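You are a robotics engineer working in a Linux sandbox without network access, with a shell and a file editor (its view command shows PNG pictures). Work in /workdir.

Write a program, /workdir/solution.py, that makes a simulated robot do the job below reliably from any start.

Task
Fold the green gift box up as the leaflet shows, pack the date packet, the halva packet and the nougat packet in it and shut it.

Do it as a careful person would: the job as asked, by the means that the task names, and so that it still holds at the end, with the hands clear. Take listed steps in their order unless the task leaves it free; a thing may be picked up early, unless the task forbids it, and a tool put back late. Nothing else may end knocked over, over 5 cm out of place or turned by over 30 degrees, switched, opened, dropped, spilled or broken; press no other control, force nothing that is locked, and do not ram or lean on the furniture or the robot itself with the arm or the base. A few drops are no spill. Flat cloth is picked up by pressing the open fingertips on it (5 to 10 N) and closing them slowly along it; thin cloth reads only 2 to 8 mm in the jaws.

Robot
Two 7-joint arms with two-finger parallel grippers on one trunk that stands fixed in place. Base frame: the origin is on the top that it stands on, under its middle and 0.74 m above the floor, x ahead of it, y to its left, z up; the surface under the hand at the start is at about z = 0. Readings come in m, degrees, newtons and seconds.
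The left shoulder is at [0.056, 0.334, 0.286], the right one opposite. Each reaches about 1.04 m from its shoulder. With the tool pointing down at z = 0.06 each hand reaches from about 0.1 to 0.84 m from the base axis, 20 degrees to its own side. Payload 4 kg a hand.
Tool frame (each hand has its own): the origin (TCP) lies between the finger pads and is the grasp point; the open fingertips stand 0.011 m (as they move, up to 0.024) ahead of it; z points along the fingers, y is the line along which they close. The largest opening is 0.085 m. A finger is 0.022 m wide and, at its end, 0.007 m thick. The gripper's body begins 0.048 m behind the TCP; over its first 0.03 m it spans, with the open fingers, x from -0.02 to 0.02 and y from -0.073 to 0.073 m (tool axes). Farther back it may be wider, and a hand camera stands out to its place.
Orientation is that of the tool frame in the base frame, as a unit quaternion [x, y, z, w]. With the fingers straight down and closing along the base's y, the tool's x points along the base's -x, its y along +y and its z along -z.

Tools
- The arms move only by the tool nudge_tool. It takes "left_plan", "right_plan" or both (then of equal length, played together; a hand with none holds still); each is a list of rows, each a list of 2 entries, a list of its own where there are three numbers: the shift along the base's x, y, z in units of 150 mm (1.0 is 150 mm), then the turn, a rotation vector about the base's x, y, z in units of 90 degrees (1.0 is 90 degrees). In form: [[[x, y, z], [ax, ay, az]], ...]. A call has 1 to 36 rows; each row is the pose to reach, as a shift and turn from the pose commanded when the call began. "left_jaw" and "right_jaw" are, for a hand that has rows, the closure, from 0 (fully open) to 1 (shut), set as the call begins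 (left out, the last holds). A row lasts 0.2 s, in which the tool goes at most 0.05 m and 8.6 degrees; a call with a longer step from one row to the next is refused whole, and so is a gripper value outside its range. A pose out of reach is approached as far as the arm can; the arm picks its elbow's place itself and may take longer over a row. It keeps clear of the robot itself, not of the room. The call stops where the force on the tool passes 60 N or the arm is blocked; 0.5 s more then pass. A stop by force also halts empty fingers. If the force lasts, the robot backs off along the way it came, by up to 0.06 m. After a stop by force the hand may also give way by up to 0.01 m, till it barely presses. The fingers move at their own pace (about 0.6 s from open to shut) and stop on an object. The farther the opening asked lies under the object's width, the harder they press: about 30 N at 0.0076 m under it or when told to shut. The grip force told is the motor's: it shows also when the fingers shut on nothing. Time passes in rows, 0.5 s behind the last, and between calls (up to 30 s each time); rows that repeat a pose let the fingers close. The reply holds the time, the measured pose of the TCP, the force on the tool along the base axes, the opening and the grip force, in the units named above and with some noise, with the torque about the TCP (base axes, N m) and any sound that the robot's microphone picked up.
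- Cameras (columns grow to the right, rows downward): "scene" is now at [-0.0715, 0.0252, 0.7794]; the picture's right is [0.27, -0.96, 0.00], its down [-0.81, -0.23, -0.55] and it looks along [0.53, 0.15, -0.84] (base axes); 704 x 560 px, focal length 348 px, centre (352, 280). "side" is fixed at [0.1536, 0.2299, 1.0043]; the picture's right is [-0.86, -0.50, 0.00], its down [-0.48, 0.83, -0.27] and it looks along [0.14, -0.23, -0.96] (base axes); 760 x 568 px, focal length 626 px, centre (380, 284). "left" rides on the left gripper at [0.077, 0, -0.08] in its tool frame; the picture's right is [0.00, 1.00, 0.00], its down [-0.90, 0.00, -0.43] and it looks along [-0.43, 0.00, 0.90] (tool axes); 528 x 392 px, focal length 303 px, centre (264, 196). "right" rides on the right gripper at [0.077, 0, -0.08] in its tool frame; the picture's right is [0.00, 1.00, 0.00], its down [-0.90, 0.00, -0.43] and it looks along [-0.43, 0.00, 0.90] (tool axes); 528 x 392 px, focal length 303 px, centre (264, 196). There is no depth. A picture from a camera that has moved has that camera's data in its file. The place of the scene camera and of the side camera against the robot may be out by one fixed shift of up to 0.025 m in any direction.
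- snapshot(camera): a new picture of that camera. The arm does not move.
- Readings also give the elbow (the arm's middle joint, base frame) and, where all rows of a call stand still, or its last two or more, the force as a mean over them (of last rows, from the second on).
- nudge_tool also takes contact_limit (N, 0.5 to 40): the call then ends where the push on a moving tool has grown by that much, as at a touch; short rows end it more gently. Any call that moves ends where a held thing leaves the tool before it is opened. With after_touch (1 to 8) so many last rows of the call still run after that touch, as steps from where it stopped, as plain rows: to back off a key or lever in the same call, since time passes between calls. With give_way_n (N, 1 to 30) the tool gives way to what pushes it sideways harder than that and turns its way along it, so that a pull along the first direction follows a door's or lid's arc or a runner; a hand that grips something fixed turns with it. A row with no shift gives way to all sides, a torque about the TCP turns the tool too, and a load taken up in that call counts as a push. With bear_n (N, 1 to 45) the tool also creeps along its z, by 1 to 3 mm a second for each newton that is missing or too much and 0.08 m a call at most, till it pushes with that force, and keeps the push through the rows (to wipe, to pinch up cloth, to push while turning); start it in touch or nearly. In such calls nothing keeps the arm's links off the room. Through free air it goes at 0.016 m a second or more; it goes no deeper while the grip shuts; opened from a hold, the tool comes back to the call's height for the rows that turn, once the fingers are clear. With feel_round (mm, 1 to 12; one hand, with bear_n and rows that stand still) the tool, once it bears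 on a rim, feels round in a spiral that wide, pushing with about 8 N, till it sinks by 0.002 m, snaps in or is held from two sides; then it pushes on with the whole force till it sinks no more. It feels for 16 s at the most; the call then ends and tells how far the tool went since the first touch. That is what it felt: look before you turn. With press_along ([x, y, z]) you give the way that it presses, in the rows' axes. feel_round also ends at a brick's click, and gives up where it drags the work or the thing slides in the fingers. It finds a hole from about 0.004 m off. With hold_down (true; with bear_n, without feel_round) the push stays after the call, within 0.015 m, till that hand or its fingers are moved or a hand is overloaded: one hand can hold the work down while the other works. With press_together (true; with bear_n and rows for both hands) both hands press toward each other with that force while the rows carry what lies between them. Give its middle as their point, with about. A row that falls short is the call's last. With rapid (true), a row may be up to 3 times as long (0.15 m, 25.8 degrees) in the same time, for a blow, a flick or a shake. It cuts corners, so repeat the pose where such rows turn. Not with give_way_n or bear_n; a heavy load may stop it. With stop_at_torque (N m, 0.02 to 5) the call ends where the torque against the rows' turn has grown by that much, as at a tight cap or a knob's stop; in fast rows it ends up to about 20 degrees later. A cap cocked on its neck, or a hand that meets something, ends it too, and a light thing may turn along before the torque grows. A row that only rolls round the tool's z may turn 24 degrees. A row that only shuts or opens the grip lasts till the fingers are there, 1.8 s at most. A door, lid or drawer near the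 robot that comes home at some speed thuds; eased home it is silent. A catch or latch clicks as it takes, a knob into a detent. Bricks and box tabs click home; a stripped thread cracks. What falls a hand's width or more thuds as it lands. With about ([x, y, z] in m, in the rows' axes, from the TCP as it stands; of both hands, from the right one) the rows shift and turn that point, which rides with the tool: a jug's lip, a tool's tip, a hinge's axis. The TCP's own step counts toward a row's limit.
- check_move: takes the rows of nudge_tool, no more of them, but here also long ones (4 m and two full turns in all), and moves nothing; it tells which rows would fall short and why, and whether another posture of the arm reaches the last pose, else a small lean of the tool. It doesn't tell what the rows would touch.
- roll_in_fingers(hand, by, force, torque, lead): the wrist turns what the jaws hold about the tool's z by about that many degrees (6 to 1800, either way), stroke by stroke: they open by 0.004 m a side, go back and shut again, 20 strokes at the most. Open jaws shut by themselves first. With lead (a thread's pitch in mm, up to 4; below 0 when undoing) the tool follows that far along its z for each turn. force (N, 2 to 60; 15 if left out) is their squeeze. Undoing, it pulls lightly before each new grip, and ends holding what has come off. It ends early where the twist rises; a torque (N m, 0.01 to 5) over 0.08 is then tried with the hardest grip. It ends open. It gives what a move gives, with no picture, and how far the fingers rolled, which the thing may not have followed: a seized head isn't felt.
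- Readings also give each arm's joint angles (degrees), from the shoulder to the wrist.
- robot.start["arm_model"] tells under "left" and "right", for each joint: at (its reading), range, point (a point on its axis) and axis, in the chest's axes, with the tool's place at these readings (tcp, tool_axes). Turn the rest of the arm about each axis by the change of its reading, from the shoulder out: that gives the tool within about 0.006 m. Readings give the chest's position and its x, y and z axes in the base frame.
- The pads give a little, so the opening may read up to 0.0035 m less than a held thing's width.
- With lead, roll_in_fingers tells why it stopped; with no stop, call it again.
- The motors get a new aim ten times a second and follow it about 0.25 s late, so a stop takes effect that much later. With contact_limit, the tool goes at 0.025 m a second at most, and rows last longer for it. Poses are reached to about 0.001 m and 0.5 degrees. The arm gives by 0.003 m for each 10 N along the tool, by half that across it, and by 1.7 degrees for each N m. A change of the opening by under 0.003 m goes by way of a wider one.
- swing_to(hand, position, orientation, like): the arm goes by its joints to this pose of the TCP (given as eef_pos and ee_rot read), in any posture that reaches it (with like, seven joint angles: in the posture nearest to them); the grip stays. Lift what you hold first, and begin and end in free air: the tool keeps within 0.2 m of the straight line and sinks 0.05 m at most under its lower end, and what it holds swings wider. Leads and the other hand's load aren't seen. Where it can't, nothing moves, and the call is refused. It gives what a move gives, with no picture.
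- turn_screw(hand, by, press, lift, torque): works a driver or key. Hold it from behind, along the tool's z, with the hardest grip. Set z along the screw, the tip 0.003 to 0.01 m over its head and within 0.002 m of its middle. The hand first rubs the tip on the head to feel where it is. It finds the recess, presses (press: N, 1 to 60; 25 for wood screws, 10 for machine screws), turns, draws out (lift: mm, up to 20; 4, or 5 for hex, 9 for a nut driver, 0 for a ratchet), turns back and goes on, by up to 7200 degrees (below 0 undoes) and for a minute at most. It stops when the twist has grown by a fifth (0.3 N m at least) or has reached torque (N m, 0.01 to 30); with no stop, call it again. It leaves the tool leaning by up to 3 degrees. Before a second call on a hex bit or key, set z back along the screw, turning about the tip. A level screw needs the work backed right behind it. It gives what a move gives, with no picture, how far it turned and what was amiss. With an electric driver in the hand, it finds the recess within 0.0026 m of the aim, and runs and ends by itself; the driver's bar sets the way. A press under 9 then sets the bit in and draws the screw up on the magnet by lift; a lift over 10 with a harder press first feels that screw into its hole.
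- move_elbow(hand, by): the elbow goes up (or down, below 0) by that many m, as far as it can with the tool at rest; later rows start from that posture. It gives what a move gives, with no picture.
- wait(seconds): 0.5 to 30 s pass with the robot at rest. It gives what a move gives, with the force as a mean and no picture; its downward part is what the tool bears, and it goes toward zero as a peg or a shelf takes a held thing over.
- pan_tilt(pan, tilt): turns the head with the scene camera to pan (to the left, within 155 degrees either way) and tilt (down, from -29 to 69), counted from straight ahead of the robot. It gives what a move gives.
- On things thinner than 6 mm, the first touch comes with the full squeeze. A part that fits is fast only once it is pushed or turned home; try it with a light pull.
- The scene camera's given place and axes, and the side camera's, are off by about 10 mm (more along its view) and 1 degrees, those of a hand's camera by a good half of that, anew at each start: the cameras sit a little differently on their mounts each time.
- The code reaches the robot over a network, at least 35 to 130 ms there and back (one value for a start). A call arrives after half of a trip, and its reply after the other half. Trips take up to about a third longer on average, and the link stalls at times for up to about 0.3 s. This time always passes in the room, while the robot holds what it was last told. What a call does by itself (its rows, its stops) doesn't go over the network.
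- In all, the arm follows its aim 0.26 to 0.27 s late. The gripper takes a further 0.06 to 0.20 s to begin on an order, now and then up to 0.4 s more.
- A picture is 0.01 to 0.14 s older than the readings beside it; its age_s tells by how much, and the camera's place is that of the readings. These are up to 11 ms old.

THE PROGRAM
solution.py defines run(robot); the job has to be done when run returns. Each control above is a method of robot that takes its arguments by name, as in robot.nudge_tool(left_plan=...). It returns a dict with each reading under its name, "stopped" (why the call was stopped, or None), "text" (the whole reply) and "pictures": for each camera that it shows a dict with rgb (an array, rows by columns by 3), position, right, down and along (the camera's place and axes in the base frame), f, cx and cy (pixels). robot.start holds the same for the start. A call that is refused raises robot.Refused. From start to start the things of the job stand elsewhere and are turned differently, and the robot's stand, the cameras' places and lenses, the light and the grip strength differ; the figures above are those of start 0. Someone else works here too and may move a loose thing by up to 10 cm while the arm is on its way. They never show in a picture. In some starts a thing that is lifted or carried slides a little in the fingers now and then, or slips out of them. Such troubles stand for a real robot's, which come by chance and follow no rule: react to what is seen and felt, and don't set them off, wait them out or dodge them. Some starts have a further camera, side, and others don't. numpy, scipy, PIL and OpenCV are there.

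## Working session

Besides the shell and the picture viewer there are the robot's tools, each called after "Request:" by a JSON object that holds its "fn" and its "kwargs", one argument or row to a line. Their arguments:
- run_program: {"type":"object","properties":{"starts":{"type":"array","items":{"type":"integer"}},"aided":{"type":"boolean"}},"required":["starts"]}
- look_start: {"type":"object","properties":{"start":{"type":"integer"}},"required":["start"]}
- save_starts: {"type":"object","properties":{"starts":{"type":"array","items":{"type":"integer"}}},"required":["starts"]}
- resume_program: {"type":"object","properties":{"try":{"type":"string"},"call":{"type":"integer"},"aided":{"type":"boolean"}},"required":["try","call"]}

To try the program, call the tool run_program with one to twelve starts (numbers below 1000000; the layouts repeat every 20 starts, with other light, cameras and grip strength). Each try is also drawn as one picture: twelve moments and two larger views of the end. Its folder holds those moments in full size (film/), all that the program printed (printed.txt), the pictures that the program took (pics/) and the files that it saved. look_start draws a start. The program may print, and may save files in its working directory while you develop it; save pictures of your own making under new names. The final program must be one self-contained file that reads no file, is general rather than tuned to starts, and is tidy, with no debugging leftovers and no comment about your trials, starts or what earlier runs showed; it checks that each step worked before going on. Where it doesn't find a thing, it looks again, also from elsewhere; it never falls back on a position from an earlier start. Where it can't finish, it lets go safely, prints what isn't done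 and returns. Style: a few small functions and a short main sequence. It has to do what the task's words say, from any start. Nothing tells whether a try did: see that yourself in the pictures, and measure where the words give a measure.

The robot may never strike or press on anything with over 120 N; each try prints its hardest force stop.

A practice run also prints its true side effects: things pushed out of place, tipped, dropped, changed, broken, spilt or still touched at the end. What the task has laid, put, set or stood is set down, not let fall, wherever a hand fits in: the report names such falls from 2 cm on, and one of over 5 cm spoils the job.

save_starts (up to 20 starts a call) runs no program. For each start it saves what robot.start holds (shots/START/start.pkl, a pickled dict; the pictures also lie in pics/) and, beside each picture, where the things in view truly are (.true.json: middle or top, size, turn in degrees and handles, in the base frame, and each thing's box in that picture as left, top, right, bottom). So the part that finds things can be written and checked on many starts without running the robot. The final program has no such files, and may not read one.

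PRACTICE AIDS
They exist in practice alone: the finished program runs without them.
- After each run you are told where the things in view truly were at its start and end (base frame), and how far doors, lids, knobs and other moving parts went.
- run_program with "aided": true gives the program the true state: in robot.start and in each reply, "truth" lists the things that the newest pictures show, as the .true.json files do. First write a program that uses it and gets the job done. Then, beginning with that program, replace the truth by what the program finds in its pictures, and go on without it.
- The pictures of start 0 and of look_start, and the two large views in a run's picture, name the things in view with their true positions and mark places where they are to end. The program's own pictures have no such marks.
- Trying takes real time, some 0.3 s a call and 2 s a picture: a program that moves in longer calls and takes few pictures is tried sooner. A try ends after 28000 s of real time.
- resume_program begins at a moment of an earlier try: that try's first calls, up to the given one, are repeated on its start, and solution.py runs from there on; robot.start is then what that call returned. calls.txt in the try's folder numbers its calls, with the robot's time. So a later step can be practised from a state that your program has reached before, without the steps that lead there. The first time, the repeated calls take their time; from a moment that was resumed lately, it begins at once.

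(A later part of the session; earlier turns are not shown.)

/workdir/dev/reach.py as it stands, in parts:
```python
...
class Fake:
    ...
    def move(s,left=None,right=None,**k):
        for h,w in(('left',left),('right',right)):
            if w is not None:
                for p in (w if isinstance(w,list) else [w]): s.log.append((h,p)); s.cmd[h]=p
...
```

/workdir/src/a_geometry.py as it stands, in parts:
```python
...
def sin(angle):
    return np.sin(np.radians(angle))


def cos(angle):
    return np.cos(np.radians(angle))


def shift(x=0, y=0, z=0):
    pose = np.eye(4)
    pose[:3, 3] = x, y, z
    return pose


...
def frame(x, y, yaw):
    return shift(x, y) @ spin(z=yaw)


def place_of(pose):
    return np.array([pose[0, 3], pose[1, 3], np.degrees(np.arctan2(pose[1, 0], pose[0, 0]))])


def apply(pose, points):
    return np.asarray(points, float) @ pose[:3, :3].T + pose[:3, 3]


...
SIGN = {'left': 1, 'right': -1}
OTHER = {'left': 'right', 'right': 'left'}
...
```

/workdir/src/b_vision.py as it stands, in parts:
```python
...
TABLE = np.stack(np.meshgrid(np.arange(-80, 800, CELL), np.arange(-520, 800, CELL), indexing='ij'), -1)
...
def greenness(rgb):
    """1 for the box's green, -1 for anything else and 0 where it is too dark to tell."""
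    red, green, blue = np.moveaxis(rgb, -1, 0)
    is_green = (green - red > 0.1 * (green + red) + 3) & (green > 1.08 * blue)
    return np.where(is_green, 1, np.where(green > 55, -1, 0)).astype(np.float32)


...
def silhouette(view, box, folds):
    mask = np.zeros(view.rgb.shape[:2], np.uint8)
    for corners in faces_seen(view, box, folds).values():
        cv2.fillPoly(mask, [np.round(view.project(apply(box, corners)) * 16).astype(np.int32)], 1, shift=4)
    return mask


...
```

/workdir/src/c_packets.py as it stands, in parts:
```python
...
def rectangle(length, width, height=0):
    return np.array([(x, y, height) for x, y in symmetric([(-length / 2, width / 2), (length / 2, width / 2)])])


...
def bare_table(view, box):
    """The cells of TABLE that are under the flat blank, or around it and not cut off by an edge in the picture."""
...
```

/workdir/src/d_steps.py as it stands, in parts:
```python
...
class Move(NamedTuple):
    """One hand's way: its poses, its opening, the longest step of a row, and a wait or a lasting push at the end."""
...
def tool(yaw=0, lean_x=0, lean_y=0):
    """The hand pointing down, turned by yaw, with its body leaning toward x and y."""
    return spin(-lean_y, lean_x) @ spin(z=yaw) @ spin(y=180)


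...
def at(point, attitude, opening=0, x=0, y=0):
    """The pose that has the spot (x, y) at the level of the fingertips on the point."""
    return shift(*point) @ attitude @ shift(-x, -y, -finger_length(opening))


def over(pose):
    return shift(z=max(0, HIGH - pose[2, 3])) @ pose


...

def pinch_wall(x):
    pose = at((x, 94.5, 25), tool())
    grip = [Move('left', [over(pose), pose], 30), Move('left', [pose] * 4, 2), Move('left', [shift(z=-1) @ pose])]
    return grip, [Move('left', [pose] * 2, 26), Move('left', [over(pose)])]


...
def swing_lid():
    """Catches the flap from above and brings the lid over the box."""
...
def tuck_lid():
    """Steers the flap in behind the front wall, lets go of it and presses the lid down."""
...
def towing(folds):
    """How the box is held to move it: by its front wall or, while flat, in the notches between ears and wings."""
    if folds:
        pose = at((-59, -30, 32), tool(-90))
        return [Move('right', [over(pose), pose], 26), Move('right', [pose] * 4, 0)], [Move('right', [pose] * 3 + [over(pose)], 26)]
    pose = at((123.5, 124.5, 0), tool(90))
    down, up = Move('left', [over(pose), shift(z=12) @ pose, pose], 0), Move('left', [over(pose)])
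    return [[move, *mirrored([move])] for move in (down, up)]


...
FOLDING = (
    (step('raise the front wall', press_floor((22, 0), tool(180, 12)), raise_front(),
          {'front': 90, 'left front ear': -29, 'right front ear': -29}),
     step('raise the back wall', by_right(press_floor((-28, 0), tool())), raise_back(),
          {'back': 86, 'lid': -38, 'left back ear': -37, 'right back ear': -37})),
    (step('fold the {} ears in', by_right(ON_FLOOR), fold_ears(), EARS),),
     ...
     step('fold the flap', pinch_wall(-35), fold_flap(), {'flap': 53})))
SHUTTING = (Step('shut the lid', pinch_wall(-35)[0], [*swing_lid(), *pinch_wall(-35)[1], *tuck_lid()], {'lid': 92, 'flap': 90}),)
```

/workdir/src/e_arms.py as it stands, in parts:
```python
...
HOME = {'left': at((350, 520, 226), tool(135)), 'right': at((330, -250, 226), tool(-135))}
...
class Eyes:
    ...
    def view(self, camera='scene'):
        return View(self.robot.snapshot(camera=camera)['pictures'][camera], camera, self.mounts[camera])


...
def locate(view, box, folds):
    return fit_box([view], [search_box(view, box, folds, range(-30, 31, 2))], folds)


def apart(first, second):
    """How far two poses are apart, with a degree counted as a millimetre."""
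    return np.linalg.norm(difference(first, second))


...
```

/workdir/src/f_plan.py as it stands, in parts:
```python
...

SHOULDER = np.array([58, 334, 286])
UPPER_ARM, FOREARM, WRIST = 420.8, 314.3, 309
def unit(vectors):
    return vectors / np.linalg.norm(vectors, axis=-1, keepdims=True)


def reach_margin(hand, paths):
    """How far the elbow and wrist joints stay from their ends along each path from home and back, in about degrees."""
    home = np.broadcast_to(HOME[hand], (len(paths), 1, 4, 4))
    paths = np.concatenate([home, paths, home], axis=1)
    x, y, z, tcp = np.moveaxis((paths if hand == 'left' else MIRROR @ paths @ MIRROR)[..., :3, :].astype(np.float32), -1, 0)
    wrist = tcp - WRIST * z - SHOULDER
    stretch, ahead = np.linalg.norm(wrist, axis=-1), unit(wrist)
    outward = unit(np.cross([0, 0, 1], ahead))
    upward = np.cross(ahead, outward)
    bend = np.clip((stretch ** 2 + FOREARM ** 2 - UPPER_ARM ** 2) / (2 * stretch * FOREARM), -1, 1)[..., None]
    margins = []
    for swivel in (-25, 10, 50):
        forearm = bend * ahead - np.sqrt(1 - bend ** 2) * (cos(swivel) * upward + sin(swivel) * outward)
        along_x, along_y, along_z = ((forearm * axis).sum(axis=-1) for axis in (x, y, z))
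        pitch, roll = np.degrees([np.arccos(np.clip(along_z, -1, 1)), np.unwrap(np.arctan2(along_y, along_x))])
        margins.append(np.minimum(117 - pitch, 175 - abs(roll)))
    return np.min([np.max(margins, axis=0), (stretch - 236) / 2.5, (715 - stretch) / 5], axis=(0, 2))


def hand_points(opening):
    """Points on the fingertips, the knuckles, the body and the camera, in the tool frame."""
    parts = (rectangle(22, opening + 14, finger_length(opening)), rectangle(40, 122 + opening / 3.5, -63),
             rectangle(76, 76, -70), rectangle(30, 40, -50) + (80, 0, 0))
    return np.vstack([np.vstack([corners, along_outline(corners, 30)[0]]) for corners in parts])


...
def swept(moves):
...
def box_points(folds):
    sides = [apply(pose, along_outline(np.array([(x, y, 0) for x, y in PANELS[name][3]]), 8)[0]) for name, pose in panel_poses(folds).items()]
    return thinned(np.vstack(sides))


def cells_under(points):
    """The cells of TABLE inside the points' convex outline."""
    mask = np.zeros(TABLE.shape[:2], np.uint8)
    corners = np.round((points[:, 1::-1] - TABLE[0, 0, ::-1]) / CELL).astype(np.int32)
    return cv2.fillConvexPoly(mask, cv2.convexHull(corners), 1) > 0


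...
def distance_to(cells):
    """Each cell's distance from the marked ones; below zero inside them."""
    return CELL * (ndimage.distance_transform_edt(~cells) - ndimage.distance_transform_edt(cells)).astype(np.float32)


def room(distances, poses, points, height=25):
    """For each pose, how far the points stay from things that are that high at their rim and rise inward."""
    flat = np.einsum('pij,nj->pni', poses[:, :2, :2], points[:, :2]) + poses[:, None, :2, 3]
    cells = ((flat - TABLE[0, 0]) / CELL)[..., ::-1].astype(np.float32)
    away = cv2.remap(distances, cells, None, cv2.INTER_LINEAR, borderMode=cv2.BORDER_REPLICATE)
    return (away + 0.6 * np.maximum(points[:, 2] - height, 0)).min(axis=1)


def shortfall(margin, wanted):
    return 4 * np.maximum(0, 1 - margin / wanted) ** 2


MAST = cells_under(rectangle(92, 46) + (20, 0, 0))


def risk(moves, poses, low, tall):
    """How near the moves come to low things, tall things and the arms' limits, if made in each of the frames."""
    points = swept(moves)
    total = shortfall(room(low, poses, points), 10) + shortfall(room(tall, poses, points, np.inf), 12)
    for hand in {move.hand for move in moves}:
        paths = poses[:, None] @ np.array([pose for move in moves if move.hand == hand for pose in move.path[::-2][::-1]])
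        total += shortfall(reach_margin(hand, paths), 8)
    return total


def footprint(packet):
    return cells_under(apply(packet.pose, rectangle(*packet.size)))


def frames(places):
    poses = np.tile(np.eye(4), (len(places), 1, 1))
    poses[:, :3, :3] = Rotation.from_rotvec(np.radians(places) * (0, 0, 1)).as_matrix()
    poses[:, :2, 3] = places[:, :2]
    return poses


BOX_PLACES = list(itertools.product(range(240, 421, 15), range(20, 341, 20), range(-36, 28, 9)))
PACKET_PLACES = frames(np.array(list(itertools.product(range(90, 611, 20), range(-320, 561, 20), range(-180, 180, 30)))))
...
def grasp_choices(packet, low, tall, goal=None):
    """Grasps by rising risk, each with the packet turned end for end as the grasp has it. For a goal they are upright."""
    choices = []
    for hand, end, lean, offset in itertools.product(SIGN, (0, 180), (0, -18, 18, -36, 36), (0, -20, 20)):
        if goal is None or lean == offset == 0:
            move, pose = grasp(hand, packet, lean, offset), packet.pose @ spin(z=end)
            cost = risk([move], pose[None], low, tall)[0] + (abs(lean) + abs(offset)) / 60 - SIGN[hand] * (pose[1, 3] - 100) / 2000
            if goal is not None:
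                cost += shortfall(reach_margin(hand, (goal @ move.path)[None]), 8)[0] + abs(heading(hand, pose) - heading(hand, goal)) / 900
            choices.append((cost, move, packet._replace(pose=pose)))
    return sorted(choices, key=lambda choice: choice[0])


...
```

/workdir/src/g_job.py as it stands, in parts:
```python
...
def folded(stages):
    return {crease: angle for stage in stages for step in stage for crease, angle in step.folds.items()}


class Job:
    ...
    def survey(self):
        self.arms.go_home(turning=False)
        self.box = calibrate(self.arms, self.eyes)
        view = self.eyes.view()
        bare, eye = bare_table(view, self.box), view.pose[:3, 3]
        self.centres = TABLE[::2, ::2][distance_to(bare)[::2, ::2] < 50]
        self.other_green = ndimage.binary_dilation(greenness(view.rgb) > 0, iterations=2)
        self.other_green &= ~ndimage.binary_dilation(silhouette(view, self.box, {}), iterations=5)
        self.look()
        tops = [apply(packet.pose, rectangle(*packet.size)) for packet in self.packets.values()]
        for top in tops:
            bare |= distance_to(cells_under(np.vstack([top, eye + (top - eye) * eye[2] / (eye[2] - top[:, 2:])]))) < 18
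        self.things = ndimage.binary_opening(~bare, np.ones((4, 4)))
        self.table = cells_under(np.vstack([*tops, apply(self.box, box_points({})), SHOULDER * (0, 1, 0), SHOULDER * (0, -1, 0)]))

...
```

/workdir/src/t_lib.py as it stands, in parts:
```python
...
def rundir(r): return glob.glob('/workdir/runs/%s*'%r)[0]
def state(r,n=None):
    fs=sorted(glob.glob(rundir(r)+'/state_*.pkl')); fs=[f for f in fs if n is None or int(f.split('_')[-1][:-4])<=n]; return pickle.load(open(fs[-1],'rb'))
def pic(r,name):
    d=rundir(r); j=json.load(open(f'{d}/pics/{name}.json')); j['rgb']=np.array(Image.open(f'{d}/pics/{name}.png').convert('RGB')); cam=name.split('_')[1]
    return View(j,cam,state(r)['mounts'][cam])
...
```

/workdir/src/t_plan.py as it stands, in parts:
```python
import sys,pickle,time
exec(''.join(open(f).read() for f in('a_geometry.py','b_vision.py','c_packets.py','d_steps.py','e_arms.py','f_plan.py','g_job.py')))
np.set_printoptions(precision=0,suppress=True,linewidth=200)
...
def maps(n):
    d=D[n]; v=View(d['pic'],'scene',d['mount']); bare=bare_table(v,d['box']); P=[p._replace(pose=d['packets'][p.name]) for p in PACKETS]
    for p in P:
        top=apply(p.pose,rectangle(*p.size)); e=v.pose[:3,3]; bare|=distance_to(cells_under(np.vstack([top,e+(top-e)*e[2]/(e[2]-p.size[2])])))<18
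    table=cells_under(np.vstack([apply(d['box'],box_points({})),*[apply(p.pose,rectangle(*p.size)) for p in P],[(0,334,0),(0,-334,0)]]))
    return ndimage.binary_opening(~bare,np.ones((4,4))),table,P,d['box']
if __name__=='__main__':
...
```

View /workdir/v/a.png

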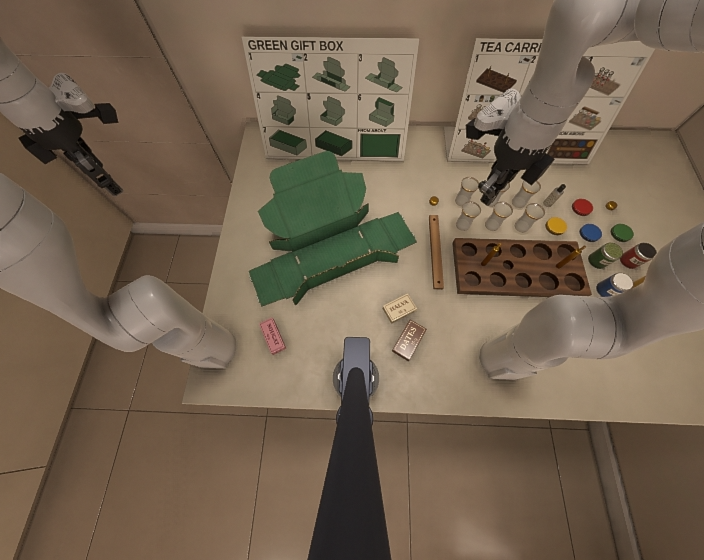

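```bash
cd /workdir/src; python3 - <<'E'
import re
s=open('f_plan.py').read()
a=s.index('def reach_margin'); b=s.index('def hand_points')
s=s[:a]+'''def elbow_and_wrist(hand, poses, swivel):
    """Where they are, from the shoulder, when the elbow is swung outward by that angle."""
    wrist = (poses[..., :3, 3] - WRIST * poses[..., :3, 2] - SHOULDER[hand]).astype(np.float32)
    stretch, ahead = np.linalg.norm(wrist, axis=-1, keepdims=True), unit(wrist)
    leftward = unit(np.cross([0, 0, 1], ahead))
    sideways = cos(swivel) * np.cross(ahead, leftward) + sin(swivel) * SIGN[hand] * leftward
    bend = np.clip((stretch ** 2 + UPPER_ARM ** 2 - FOREARM ** 2) / (2 * stretch * UPPER_ARM), -1, 1)
    return UPPER_ARM * (bend * ahead + np.sqrt(1 - bend ** 2) * sideways), wrist


def reach_margin(hand, paths):
    """How far the elbow and wrist joints stay from their ends along each path, in about degrees."""
    margins = []
    for swivel in (-25, 10, 50):
        elbow, wrist = elbow_and_wrist(hand, paths, swivel)
        x, y, z = np.einsum('pki,pkij->jpk', unit(wrist - elbow), paths[..., :3, :3])
        pitch, roll = np.degrees([np.arccos(np.clip(z, -1, 1)), np.unwrap(np.arctan2(y, x))])
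        margins.append(np.minimum(117 - pitch, 175 - abs(roll)))
    stretch = np.linalg.norm(wrist, axis=-1)
    return np.min([np.max(margins, axis=0), (stretch - 240) / 2.5, (715 - stretch) / 5], axis=(0, 2))


def arm_margin(hand, paths):
    """How far a wrist stays from the other upper arm along the two hands' paths, beyond what they need."""
    other = OTHER[hand]
    wrist = (elbow_and_wrist(hand, paths[hand], 0)[1] + SHOULDER[hand] - SHOULDER[other])[:, :, None]
    elbow = elbow_and_wrist(other, paths[other], 0)[0][:, None]
    nearest = elbow * np.clip((wrist * elbow).sum(axis=-1, keepdims=True) / UPPER_ARM ** 2, 0, 1)
    return np.linalg.norm(wrist - nearest, axis=-1).min(axis=(1, 2)) - 85


def strain(moves, poses):
    """How near the moves, from home and back, bring the arms to their limits and to each other in each of the frames."""
    paths = {}
    for hand in SIGN:
        path = np.reshape([pose for move in moves if move.hand == hand for pose in move.path[::-2][::-1]], (-1, 4, 4))
        home = np.broadcast_to(HOME[hand], (len(poses), 1, 4, 4))
        paths[hand] = np.concatenate([home, poses[:, None] @ path, home], axis=1)
    return sum(shortfall(reach_margin(hand, paths[hand]), 8) + shortfall(arm_margin(hand, paths), 30) for hand in SIGN)


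'''+s[b:]
s=s.replace("SHOULDER = np.array([58, 334, 286])","SHOULDER = {hand: np.array([58, 334 * sign, 286]) for hand, sign in SIGN.items()}")
a=s.index('def risk'); b=s.index('def footprint')
s=s[:a]+'''def risk(moves, poses, low, tall):
    """How near the moves come to low things, tall things and the arms' limits, if made in each of the frames."""
    points = swept(moves)
    return shortfall(room(low, poses, points), 10) + shortfall(room(tall, poses, points, np.inf), 12) + strain(moves, poses)


'''+s[b:]
s=s.replace("cost += shortfall(reach_margin(hand, (goal @ move.path)[None]), 8)[0] + abs","cost += strain([move], goal[None])[0] + abs")
# shortfall must exist before use only at call time
open('f_plan.py','w').write(s)
s=open('g_job.py').read()
s=s.replace("SHOULDER * (0, 1, 0), SHOULDER * (0, -1, 0)]","*(point * (0, 1, 0) for point in SHOULDER.values())]")
open('g_job.py','w').write(s)
s=open('d_steps.py').read()
s=s.replace("pose = at((123.5, 124.5, 0), tool(90))","pose = at((123.5, 124.5, -2), tool(90))")
s=s.replace("""    return grip, [Move('left', [pose] * 2, 26), Move('left', [over(pose)])]""","""    return grip, [Move('left', [pose] * 2, 26), Move('left', [over(pose), shift(y=away) @ over(pose)])]""").replace("def pinch_wall(x):","def pinch_wall(x, away=0):")
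s=s.replace("*swing_lid(), *pinch_wall(-35)[1], *tuck_lid()","*swing_lid(), *pinch_wall(-35, 170)[1], *tuck_lid()")
open('d_steps.py','w').write(s)
E
ls /tmp/D.pkl; (python3 t_plan.py 0 1 2 3 4 5 6 7 8 9 > /tmp/p1.txt &  python3 t_plan.py 14 10 11 12 13 15 16 17 18 19 > /tmp/p2.txt; wait); cat /tmp/p1.txt /tmp/p2.txt | cut -c1-220
```

```text
/tmp/D.pkl
 0 [296. 107.  -3.] | [285 100   9] 1.2 | [375  60 -18] 1.5 | [315 100   0] 1.4 | [345  80  -9] 1.2 | = 0.0 | = 0.0 | = 0.0 10s
 1 [323.  88. -15.] | [285 100   9] 1.3 | [390  60  -9] 1.5 | [360 100   0] 1.2 | = 1.0 | = 0.0 | [345  80  -9] 1.1 | = 0.0 8s
 2 [288.  86.  -1.] | [285 100   9] 1.1 | [360  80 -27] 1.5 | [300 140   0] 1.9 | [345 100  -9] 1.3 | = 0.0 | = 0.1 | = 0.0 8s
 3 [285. 133.   8.] | [285 100   9] 1.1 | [360  80 -27] 1.5 | [315 140  -9] 2.2 | [315 100 -18] 1.2 | = 0.0 | = 0.0 | = 0.0
      awk2 date left 1.0 -> [510. 320. 120.] 0.1 then 0.0
      awk23 halva right -0.1 -> [  90.  160. -120.] 0.9 then 0.1 8s
 4 [302.  65.  26.] | [300  80   9] 2.4 | [360  80 -27] 1.5 | [390 140 -18] 1.3 | [390 100 -18] 1.2 | [375  80  -9] 1.1 | [360  60  -9] 1.1 | = 0.0
      awk3 halva right -0.1 -> [150. -80. -90.] 0.6 then 0.0
      block nougat right 2.6 -> [  90.  140. -120.] 0.2 then 0.1 7s
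 5 [334.  67.   9.] | [300 100   9] 1.4 | [405  80   0] 1.4 | [390 100   0] 1.1 | = 0.0 | = 0.0 | [345  80  -9] 1.2 | = 0.0 9s
 6 [326. 113.   2.] | [270 120   9] 1.3 | [375  60 -18] 1.6 | [330 100   0] 1.3 | [330  60  -9] 1.2 | = 0.0 | = 0.0 | = 0.0
      awk38 nougat left 2.2 -> [130. -80.   0.] 0.2 then -0.1 8s
 7 [347. 102.  32.] | [285 140  18] 2.5 | [390 100 -18] 1.6 | [360 160  -9] 1.3 | [360 140  -9] 1.1 | [345 140  -9] 1.1 | [315 140 -18] 1.2 | = 0.0
      block nougat right 0.0 -> [ 90. 200. -90.] 0.2 then 0.1 7s
 8 [302. 120. -17.] | [240 120   9] 1.4 | [345 120 -36] 1.7 | [285 160   0] 1.5 | [300 100 -18] 1.3 | = 0.0 | = 0.0 | = 0.0 8s
 9 [291. 194.  18.] | [270 160  18] 3.6 | [330 140 -36] 3.7 | [330 200  -9] 1.4 | = 0.0 | [315 200  -9] 1.1 | [300 100   0] 1.4 | = 0.0
      block halva right 0.0 -> [130. -80. 120.] 0.3 then 0.2
      block nougat right 1.4 -> [ 90. 220.  90.] 4.9 then 0.4 6s
14 [325. 358. -26.] | [240 240  18] 30.6 | [345 280 -27] 1.7 | [345 300 -18] 1.2 | [345 260  -9] 1.2 | [345 260   0] 1.1 | [315 160  -9] 4.7 | = 0.2
      awk63 halva right -0.0 -> [ 170.  -20. -120.] 0.6 then 0.1
      block nougat right 0.0 -> [  90.   80. -150.] 0.2 then 0.1 8s
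10 [250. 214. -20.] | [255 160  18] 1.6 | [360 120 -27] 2.3 | [300 200  -9] 1.5 | [300 160 -18] 1.2 | = 0.0 | = 0.1 | = 0.0 8s
11 [312.  48.   3.] | [285 100   9] 1.2 | [345  40 -27] 1.5 | [300 120   0] 1.9 | [300 100 -18] 1.2 | = 0.0 | = 1.0 | = 0.0 8s
12 [315. 125.   1.] | [285 100   9] 1.2 | [360  60 -27] 1.5 | [360 100  -9] 1.3 | = 0.0 | = 0.0 | [360 100 -18] 1.1 | = 0.0
      awk8 nougat right 0.3 -> [110. -40. 150.] 0.0 then 0.1 8s
13 [352. 124.  33.] | [285 200   9] 8.9 | [375 180 -27] 1.6 | [330 220  -9] 1.3 | [330 200  -9] 1.1 | = 0.0 | [300 160 -18] 1.3 | = 0.0
      awk10 nougat right 0.9 -> [  90.   80. -150.] 0.0 then 0.1 8s
15 [278. 127.  27.] | [255 120   9] 1.2 | [360  60 -27] 1.6 | [330 100  -9] 1.3 | = 0.2 | = 0.0 | = 0.0 | = 0.0 8s
16 [297. 141.  -9.] | [285 100   9] 1.3 | [375  60 -18] 1.5 | [330 100  -9] 1.3 | = 0.2 | = 0.0 | = 0.0 | = 0.0 8s
17 [266. 274. -24.] | [270 160  27] 3.1 | [360 240 -27] 3.0 | = 0.9 | [360 200 -18] 1.2 | [330 200  -9] 1.2 | [300 180 -27] 1.3 | [300 160 -18] 1.1
      block date left -0.2 -> [ 110. -100.   60.] 1.3 then 0.2
      awk2 nougat right 1.5 -> [170. -20. -60.] 0.1 then -0.0 7s
18 [262. 147.  28.] | [285 140  27] 1.1 | [375 120 -27] 1.7 | [315 160  -9] 1.5 | [300 160 -18] 1.1 | = 0.0 | = 0.1 | = 0.0
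      awk3 nougat right 3.1 -> [170. -80. -90.] 0.6 then -0.0 8s
19 [325.  76. -11.] | [285 100   9] 1.3 | [390  60   9] 1.4 | [390 100   0] 1.2 | = 0.0 | = 0.0 | [345  80  -9] 1.2 | = 0.0 8s
```

```bash
cd /workdir/src; cat > t_dbg.py <<'E'
from t_plan import *
def show(n,si,*places):
  things,table,P,box=maps(n); things=distance_to(things)
  for place in places or [None]:
    pose=(box if place is None else frame(*place))[None]
    print(n,place_of(pose[0]),'outline %.0f'%room(things,pose,box_points(folded(FOLDING[:si])))[0])
    for s in (FOLDING+(SHUTTING,))[si]:
        moves=s.hold+s.work; o='   %-24s'%s.name
        paths={h:np.concatenate([HOME[h][None,None],pose[:,None]@np.array([p for m in moves if m.hand==h for p in m.path[::-2][::-1]]),HOME[h][None,None]],axis=1) for h in SIGN}
        for hand in SIGN:
            pts=swept([m for m in moves if m.hand==hand])
            k=np.argmin([room(things,pose,p[None])[0] for p in pts])
            o+=' %s reach %3.0f arm %3.0f mast %3.0f things %3.0f at %s'%(hand[0],reach_margin(hand,paths[hand])[0],arm_margin(hand,paths)[0],room(distance_to(MAST),pose,pts,height=np.inf)[0],room(things,pose,pts)[0],apply(pose[0],pts[k]))
        print(o)
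if __name__=='__main__':
    for a in sys.argv[1:]: a=eval(a); show(*a)
E
python3 t_dbg.py "0,0" "9,0,(260,194,9)" "14,0,(240,240,18),(330,260,27),(330,260,18),(345,280,27),(345,280,45)" "13,0,(285,200,9),(315,180,27)"
```

```text
0 [296. 107.  -3.] outline 35
   raise the front wall     l reach  44 arm 213 mast 239 things 211 at [427. 120.  58.] r reach  35 arm  21 mast  64 things  57 at [141.  68.  -1.]
   raise the back wall      l reach   6 arm 290 mast 246 things   2 at [617. 137.  -0.] r reach  31 arm   2 mast 129 things 130 at [172.  93.  79.]
9 [260. 194.   9.] outline 2
   raise the front wall     l reach  32 arm 249 mast 245 things 182 at [270. 205.   7.] r reach  26 arm  20 mast  88 things  69 at [111. 222.  -1.]
   raise the back wall      l reach  21 arm 320 mast 250 things   9 at [567. 290.  -0.] r reach  20 arm   2 mast 152 things 137 at [135. 195.  79.]
14 [240. 240.  18.] outline -12
   raise the front wall     l reach  16 arm 274 mast 264 things 141 at [241. 305.  94.] r reach  21 arm  22 mast 107 things  37 at [ 88. 245.  -1.]
   raise the back wall      l reach  28 arm 344 mast 268 things  77 at [547. 290.  -0.] r reach  14 arm   5 mast 172 things 106 at [175. 284.  92.]
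14 [330. 260.  27.] outline -16
   raise the front wall     l reach  46 arm 319 mast 352 things 180 at [320. 324.  94.] r reach  16 arm  20 mast 137 things  95 at [179. 241.  -1.]
   raise the back wall      l reach  14 arm 391 mast 360 things  10 at [626. 357.  -0.] r reach   6 arm   3 mast 232 things 159 at [259. 293.  92.]
14 [330. 260.  18.] outline -11
   raise the front wall     l reach  45 arm 310 mast 346 things 184 at [460. 281.  58.] r reach  14 arm  -1 mast 155 things  78 at [178. 265.  -1.]
   raise the back wall      l reach  11 arm 378 mast 352 things -11 at [637. 310.  -0.] r reach   5 arm -15 mast 237 things 148 at [207. 241.  79.]
14 [345. 280.  27.] outline -13
   raise the front wall     l reach  45 arm 333 mast 376 things 174 at [470. 321.  58.] r reach  12 arm  10 mast 161 things  93 at [194. 261.  -1.]
   raise the back wall      l reach  11 arm 394 mast 384 things  -9 at [641. 377.  -0.] r reach   1 arm  -6 mast 257 things 152 at [274. 313.  92.]
14 [345. 280.  45.] outline -11
   raise the front wall     l reach  46 arm 345 mast 384 things 170 at [316. 338.  94.] r reach  15 arm  50 mast 148 things 108 at [213. 104.  60.]
   raise the back wall      l reach  18 arm 411 mast 394 things  28 at [596. 464.  -0.] r reach   2 arm  27 mast 257 things 163 at [296. 318.  92.]
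13 [285. 200.   9.] outline 5
   raise the front wall     l reach  41 arm 259 mast 270 things 197 at [295. 211.   7.] r reach  24 arm  12 mast 107 things  60 at [136. 228.  -1.]
   raise the back wall      l reach  16 arm 329 mast 275 things   8 at [592. 296.  -0.] r reach  18 arm  -4 mast 171 things 129 at [160. 201.  79.]
13 [315. 180.  27.] outline 19
   raise the front wall     l reach  48 arm 278 mast 299 things 191 at [440. 221.  58.] r reach  31 arm  56 mast  63 things  61 at [135.  53.  60.]
   raise the back wall      l reach  18 arm 365 mast 309 things -10 at [608. 290.  -0.] r reach  20 arm  32 mast 172 things 167 at [214. 106.  79.]
```

```bash
cd /workdir/src; python3 - <<'E'
s=open('f_plan.py').read()
a=s.index('def arm_margin'); b=s.index('def hand_points')
s=s[:a]+'''def arm_margin(hand, paths):
    """How far a wrist stays from the other upper arm along the two hands' paths, beyond what they need."""
    other = OTHER[hand]
    wrist = elbow_and_wrist(hand, paths[hand], 0)[1] + SHOULDER[hand] - SHOULDER[other]
    elbow = elbow_and_wrist(other, paths[other], 0)[0]
    nearest = elbow * np.clip((wrist * elbow).sum(axis=-1, keepdims=True) / UPPER_ARM ** 2, 0, 1)
    return np.linalg.norm(wrist - nearest, axis=-1).min(axis=1) - 85


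def both_paths(moves, poses):
    """Both hands' poses at the same moments, from home and back, if the moves are made in each of the frames."""
    home = {hand: np.broadcast_to(pose, poses.shape) for hand, pose in HOME.items()}
    moments = [home]
    for move in moves:
        moments += [{**moments[-1], move.hand: poses @ pose} for pose in move.path[::-2][::-1]]
    return {hand: np.stack([moment[hand] for moment in moments + [home]], axis=1) for hand in SIGN}


def strain(moves, poses):
    """How near the moves bring the arms to their limits and to each other."""
    paths = both_paths(moves, poses)
    return sum(shortfall(reach_margin(hand, paths[hand]), 8) + shortfall(arm_margin(hand, paths), 30) for hand in SIGN)


'''+s[b:]
s=s.replace("""MAST = cells_under(rectangle(92, 46) + (20, 0, 0))
""","""def shadow(points, view):
    \"\"\"The cells of TABLE that a thing with these corners stands on or hides.\"\"\"
    eye = view.pose[:3, 3]
    return cells_under(np.vstack([points, eye + (points - eye) * eye[2] / (eye[2] - points[:, 2:])]))


MAST = cells_under(rectangle(92, 46) + (20, 0, 0))
COLUMNS = [rectangle(120, 110, 340) + point * (1, 1, 0) for point in SHOULDER.values()]
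""")
s=s.replace("""def shortfall(margin, wanted):
    return 4 * np.maximum(0, 1 - margin / wanted) ** 2


""","")
s=s.replace("""def elbow_and_wrist(""","""def shortfall(margin, wanted):
    return 4 * np.maximum(0, 1 - margin / wanted) ** 2


def elbow_and_wrist(""",1)
s=s.replace("def footprint(packet):",'''def things_on_table(view, box, packets):
    """The cells of TABLE that hold something other than the flat blank and the packets."""
    ours = [shadow(corners, view) for corners in COLUMNS + [apply(packet.pose, rectangle(*packet.size)) for packet in packets]]
    free = bare_table(view, box) | (distance_to(np.any(ours, axis=0)) < 18)
    return np.any([ndimage.binary_opening(~free, np.ones((4, 4))), *map(cells_under, COLUMNS)], axis=0)


def footprint(packet):''')
open('f_plan.py','w').write(s)
s=open('t_plan.py').read()
a=s.index('    for p in P:\n        top'); b=s.index('    table=')
s=s[:a]+s[b:]
s=s.replace("return ndimage.binary_opening(~bare,np.ones((4,4))),table","return things_on_table(v,d['box'],P),table")
open('t_plan.py','w').write(s)
s=open('t_dbg.py').read()
a=s.index("        paths={"); b=s.index("        for hand in SIGN")
s=s[:a]+"        paths=both_paths(moves,pose)\n"+s[b:]
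open('t_dbg.py','w').write(s)
E
python3 t_dbg.py "0,0" "9,0,(260,194,9)" "14,0,(294,263,-1),(330,260,27),(300,260,18),(345,280,45)" "13,0,(285,200,9),(315,180,27)"
cat > /tmp/v1.py <<'E'
import os; os.chdir('/workdir/src'); exec(open('t_plan.py').read().split("if __name__")[0])
ims=[]
for n in (0,4,9,13,14,17):
    things,table,P,box=maps(n); m=np.dstack([things*200,table*80,cells_under(apply(box,box_points({})))*90]).astype(np.uint8)
    for p in P: m[footprint(p)]=(0,255,255)
    for x in range(0,800,100): m[(x+80)//4,:,2]=120
    for y in range(-500,800,100): m[:,(y+520)//4,2]=120
    ims.append(cv2.resize(m[::-1,::-1],None,fx=1.5,fy=1.5,interpolation=cv2.INTER_NEAREST))
cv2.imwrite('/workdir/v/a.png',np.vstack([np.hstack(ims[:3]),np.hstack(ims[3:])]))
E
python3 /tmp/v1.py
```

```text
0 [296. 107.  -3.] outline 35
   raise the front wall     l reach  44 arm 304 mast 239 things 211 at [427. 120.  58.] r reach  35 arm  21 mast  64 things  57 at [141.  68.  -1.]
   raise the back wall      l reach   6 arm 290 mast 246 things   2 at [617. 137.  -0.] r reach  31 arm  46 mast 129 things 130 at [172.  93.  79.]
9 [260. 194.   9.] outline 10
   raise the front wall     l reach  32 arm 321 mast 245 things 168 at [270. 205.   7.] r reach  26 arm  23 mast  88 things  56 at [122. 225.  -1.]
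   raise the back wall      l reach  21 arm 320 mast 250 things   9 at [567. 290.  -0.] r reach  20 arm  32 mast 152 things 119 at [135. 195.  79.]
14 [294. 263.  -1.] outline 24
   raise the front wall     l reach  39 arm 313 mast 306 things 186 at [305. 272.   7.] r reach   9 arm -31 mast 182 things -10 at [ 98. 286.  22.]
   raise the back wall      l reach  14 arm 324 mast 308 things  10 at [614. 305.  -0.] r reach   6 arm -36 mast 245 things  84 at [171. 285.  79.]
14 [330. 260.  27.] outline 17
   raise the front wall     l reach  46 arm 369 mast 352 things 188 at [455. 301.  58.] r reach  16 arm  20 mast 137 things  71 at [179. 241.  -1.]
   raise the back wall      l reach  14 arm 391 mast 360 things  10 at [626. 357.  -0.] r reach   6 arm  37 mast 232 things 141 at [211. 222.  79.]
14 [300. 260.  18.] outline 17
   raise the front wall     l reach  38 arm 350 mast 322 things 188 at [308. 272.   7.] r reach  15 arm   4 mast 144 things  32 at [148. 265.  -1.]
   raise the back wall      l reach  17 arm 368 mast 328 things  17 at [607. 310.  -0.] r reach   7 arm  12 mast 218 things 101 at [177. 241.  79.]
14 [345. 280.  45.] outline 37
   raise the front wall     l reach  46 arm 392 mast 384 things 194 at [423. 386.  58.] r reach  15 arm  50 mast 148 things 108 at [213. 104.  60.]
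   raise the back wall      l reach  18 arm 411 mast 394 things  28 at [596. 464.  -0.] r reach   2 arm  76 mast 257 things 176 at [244. 207.  79.]
13 [285. 200.   9.] outline 35
   raise the front wall     l reach  41 arm 327 mast 270 things 188 at [295. 211.   7.] r reach  24 arm  14 mast 107 things  54 at [136. 228.  -1.]
   raise the back wall      l reach  16 arm 329 mast 275 things   8 at [592. 296.  -0.] r reach  18 arm  26 mast 171 things 122 at [160. 201.  79.]
13 [315. 180.  27.] outline 19
   raise the front wall     l reach  48 arm 353 mast 299 things 191 at [440. 221.  58.] r reach  31 arm  56 mast  63 things  61 at [135.  53.  60.]
   raise the back wall      l reach  18 arm 365 mast 309 things -10 at [608. 290.  -0.] r reach  20 arm  85 mast 172 things 167 at [214. 106.  79.]
```

View /workdir/v/a.png

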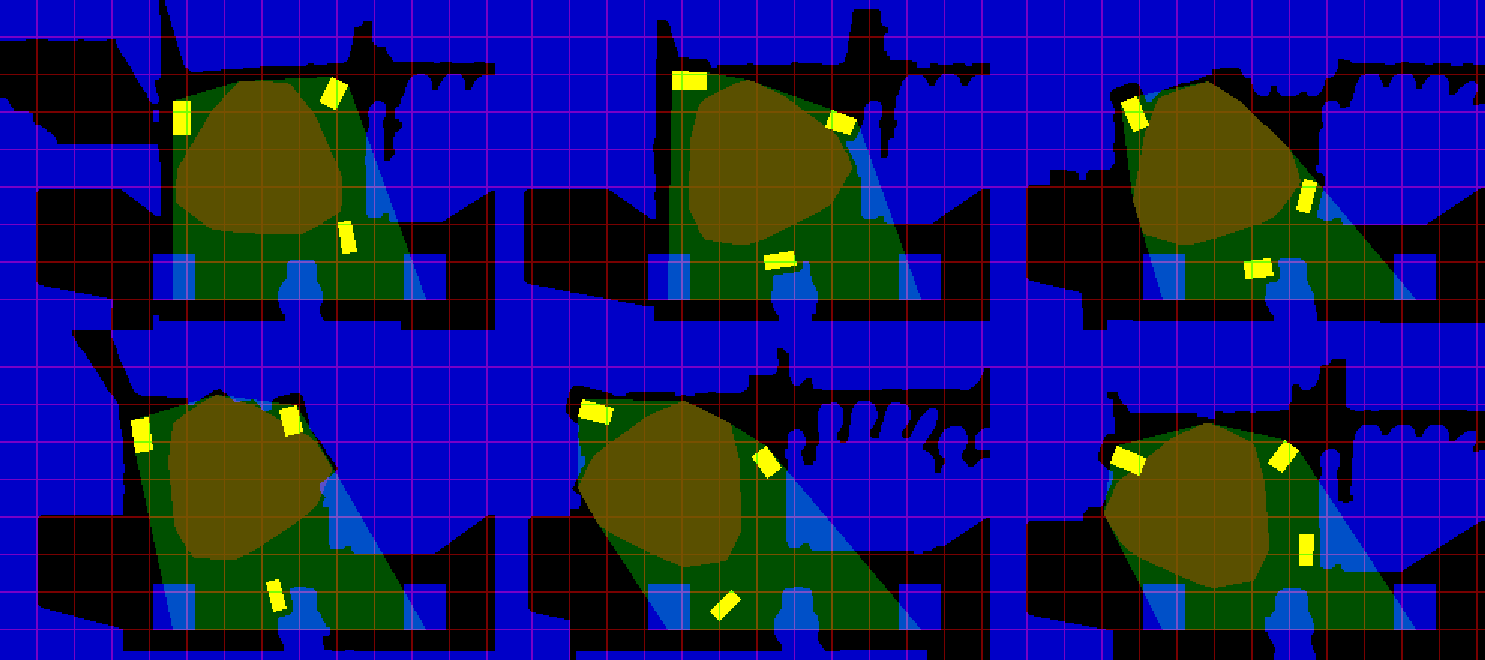

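```bash
cd /workdir/src; sed -i 's/range(-36, 28, 9)/range(-36, 37, 9)/; s/arm_margin(hand, paths), 30)/arm_margin(hand, paths), 25)/' f_plan.py; sed -n '50,58p' ../runs/042_start0/calls.txt | cut -c1-200; cat ../runs/042_start0/pics/031_scene.json | tr -d '\n ' | cut -c1-500; echo; grep -c 'snapshot' ../runs/042_start0/calls.txt; grep "snapshot.*scene" ../runs/042_start0/log.txt | wc -l; ls ../runs/042_start0/pics/*scene.png | wc -l;  grep "snapshot.*scene" ../runs/042_start0/log.txt | head -3 | cut -c1-200
```

```text
50 153.3 s nudge_tool
51 157.5 s nudge_tool
52 159.7 s swing_to
53 160.8 s swing_to
54 160.9 s snapshot
55 161.6 s snapshot
56 177.2 s nudge_tool
57 178.0 s nudge_tool
58 179.9 s nudge_tool
{"position":[-0.0715,0.0252,0.7794],"right":[0.2734,-0.9619,0.0],"down":[-0.8057,-0.229,-0.5463],"along":[0.5255,0.1494,-0.8376],"f":348.2,"cx":352.0,"cy":280.0,"age_s":0.038}

57
48
49
4 snapshot t=None {'camera': 'scene'} | taken
23 snapshot t=None {'camera': 'scene'} | taken
24 snapshot t=None {'camera': 'scene'} | taken
```

```bash
cd /workdir/src; cat >> t_lib.py <<'E'
def shots(r,cam='scene'):
    """call number -> picture name"""
    d=rundir(r); ns=[int(l.split()[0]) for l in open(d+'/log.txt') if re.match(r"\d+ snapshot.*'%s'"%cam,l)]
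    fs=sorted(os.path.basename(f)[:-4] for f in glob.glob(d+'/pics/*_%s.png'%cam))
    return dict(zip(ns,fs[-len(ns):]))
STEPS=[s for st in FOLDING+(SHUTTING,) for s in st]
def fold_shots(r):
    """(step, folds before, box before, view, line) for each finished fold"""
    sh=shots(r); out=[]
    for l in open(rundir(r)+'/log.txt'):
        m=re.match(r'#### (\d+) t\d+ (.*?):',l)
        if m:
            for k,s in enumerate(STEPS):
                if s.name.replace('fold the ','')==m.group(2):
                    n=int(m.group(1)); out.append((s,folded([STEPS[:k]]),state(r,n)['box'],pic(r,sh[max(q for q in sh if q<=n)]),l.strip()))
    return out
E
cat > /tmp/s1.py <<'E'
exec(open('/workdir/src/t_lib.py').read())
for r in sys.argv[1:]:
    og=state(r)['other_green']; print(r)
    for s,before,box,v,line in fold_shots(r):
        g=greenness(v.rgb); o='%-26s'%s.name
        for part in (0,.25,.5,.75,1):
            f={**before,**{k:before.get(k,0)+part*(a-before.get(k,0)) for k,a in s.folds.items()}}
            try: b=locate(v,box,f)
            except Trouble: o+='   ---'; continue
            sil=silhouette(v,b,f)>0
            wrong=ndimage.binary_opening(np.where(sil,g<0,g>0)&~og); o+=' %5d(%2.0f)'%(wrong.sum(),apart(b,box))
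        print(o,'area',sil.sum(),line.split(')',2)[2][:50])
E
python3 /tmp/s1.py 042_start0 042_start9 > /tmp/o1 & python3 /tmp/s1.py 042_start4 > /tmp/o2; wait; cat /tmp/o1 /tmp/o2
```

```text
042_start0
raise the front wall        3713( 0)  3059( 0)  2050( 0)   833( 1)   743( 0) area 14720  fw=91 lfe=-29 rfe=-29 (1.0 2716.0) c0
raise the back wall         2896( 0)  2022( 0)  2081( 0)  1854( 0)   822( 0) area 16609  bw=86 l=-39 lbe=-31 rbe=-31 (0.9 2324.0) c0
fold the left ears in       1230( 0)  1210( 0)  1167( 0)  1074( 0)  1010( 0) area 15134  bw=82 fw=86 lbe=90 lfe=89 (1.0 199.0) c0
fold the right ears in      1444( 0)  1357( 0)  1227( 0)  1117( 0)  1024( 0) area 15919  rbe=90 rfe=87 (1.0 350.0) c0
fold the right side         3085( 3)  2524( 3)  1820( 3)  1335( 3)   763( 0) area 13580  riw=92 row=90 rwt=88 (1.0 2403.0) c2
fold the left side          1896( 0)  1857( 0)  1179( 0)   851( 0)   439( 0) area 11401  bw=85 fw=89 liw=86 low=90 lwt=93 (1.0 1502.0) c4
fold the left wing           958( 0)  1007( 0)   911( 0)   696( 0)   390( 0) area 10850  llw=98 rwt=85 (1.0 509.0) c4
fold the right wing         1331( 0)  1240( 0)  1020( 0)   791( 0)   638( 0) area 10163  riw=94 rlw=97 (1.0 707.0) c4
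fold the flap               1347( 0)  1316( 0)  1240( 0)  1049( 0)   649( 0) area 9384  l=-35 tf=51 (1.0 762.0) c4
shut the lid                5877(122)  2700(79)  2545(80)  1981(34)  2076(35) area 4534  bw=90 l=5 liw=90 lwt=89 tf=67 (1.0 3474.0) c4
042_start9
raise the front wall        2557( 0)  2167( 0)  1521( 0)   772( 1)   743( 0) area 9309  fw=91 lfe=-28 rfe=-28 (1.0 1654.0) c0
raise the back wall         2055( 0)  1423( 0)   935( 0)   735( 0)  1261( 0) area 10801  bw=65 l=-25 lbe=-7 rbe=-7 (0.7 1549.0) c0
fold the left ears in       1373( 0)  1322( 0)  1303( 0)  1268( 0)  1258( 0) area 8714  fw=87 lbe=88 lfe=89 (1.0 98.0) c0
fold the right ears in      1527( 0)  1454( 0)  1354( 0)  1327( 0)  1327( 0) area 8523  rbe=86 rfe=88 (1.0 189.0) c0
fold the right side         2103(34)  1837(49)   974(26)  1179(15)  1204(13) area 7485  riw=61 row=40 rwt=22 (1.0 1423.0) c0
fold the left side          1855( 1)  1926( 1)  1298( 5)  1637( 9)  1510( 0) area 6880  bw=61 fw=90 l=-27 liw=57 low=50 lwt=19 riw=70 row
fold the left wing          2379(12)  2423(12)  2413(12)  2315(12)  2049( 5) area 7564  bw=56 low=48 (1.0 277.0) c0
042_start4
raise the front wall        2999( 0)  2475( 0)  1676( 0)   908( 0)   688( 0) area 12426  fw=92 lfe=-32 rfe=-32 (1.0 2104.0) c0
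raise the back wall         2778( 0)  1929( 0)  1973( 0)  1672( 0)   665( 0) area 14320  bw=86 l=-38 lbe=-32 rbe=-32 (0.9 2291.0) c0
fold the left ears in       1048( 0)  1031( 0)   908( 0)   801( 0)   717( 0) area 13140  bw=82 fw=87 lbe=89 lfe=89 (1.0 266.0) c0
fold the right ears in      1027( 0)  1008( 0)   943( 0)   867( 0)   793( 0) area 12900  rbe=90 rfe=87 (1.0 200.0) c0
fold the right side         1861( 2)  1779( 2)  1216( 2)   959( 2)   538( 0) area 11657  rfe=90 riw=99 row=90 rwt=80 (1.0 1301.0) c2
fold the left side          1946( 1)  1656( 1)  1163( 1)   858( 1)   399( 0) area 9807  bw=85 fw=90 liw=87 low=90 lwt=92 (1.0 1547.0) c4
fold the left wing          1075( 0)  1061( 0)   919( 0)   686( 0)   476( 0) area 9216  llw=97 (1.0 568.0) c4
fold the right wing         1171( 0)  1100( 0)   925( 0)   674( 0)   558( 0) area 8974  rlw=98 (1.0 594.0) c4
fold the flap                810( 0)   807( 0)   786( 0)   754( 0)   645( 0) area 8254  liw=90 lwt=90 tf=53 (1.0 204.0) c4
shut the lid                 ---  1954(88)  2060(88)  1515(38)  1408(33) area 3881  bw=88 l=5 tf=72 (1.0 3423.0) c4
```

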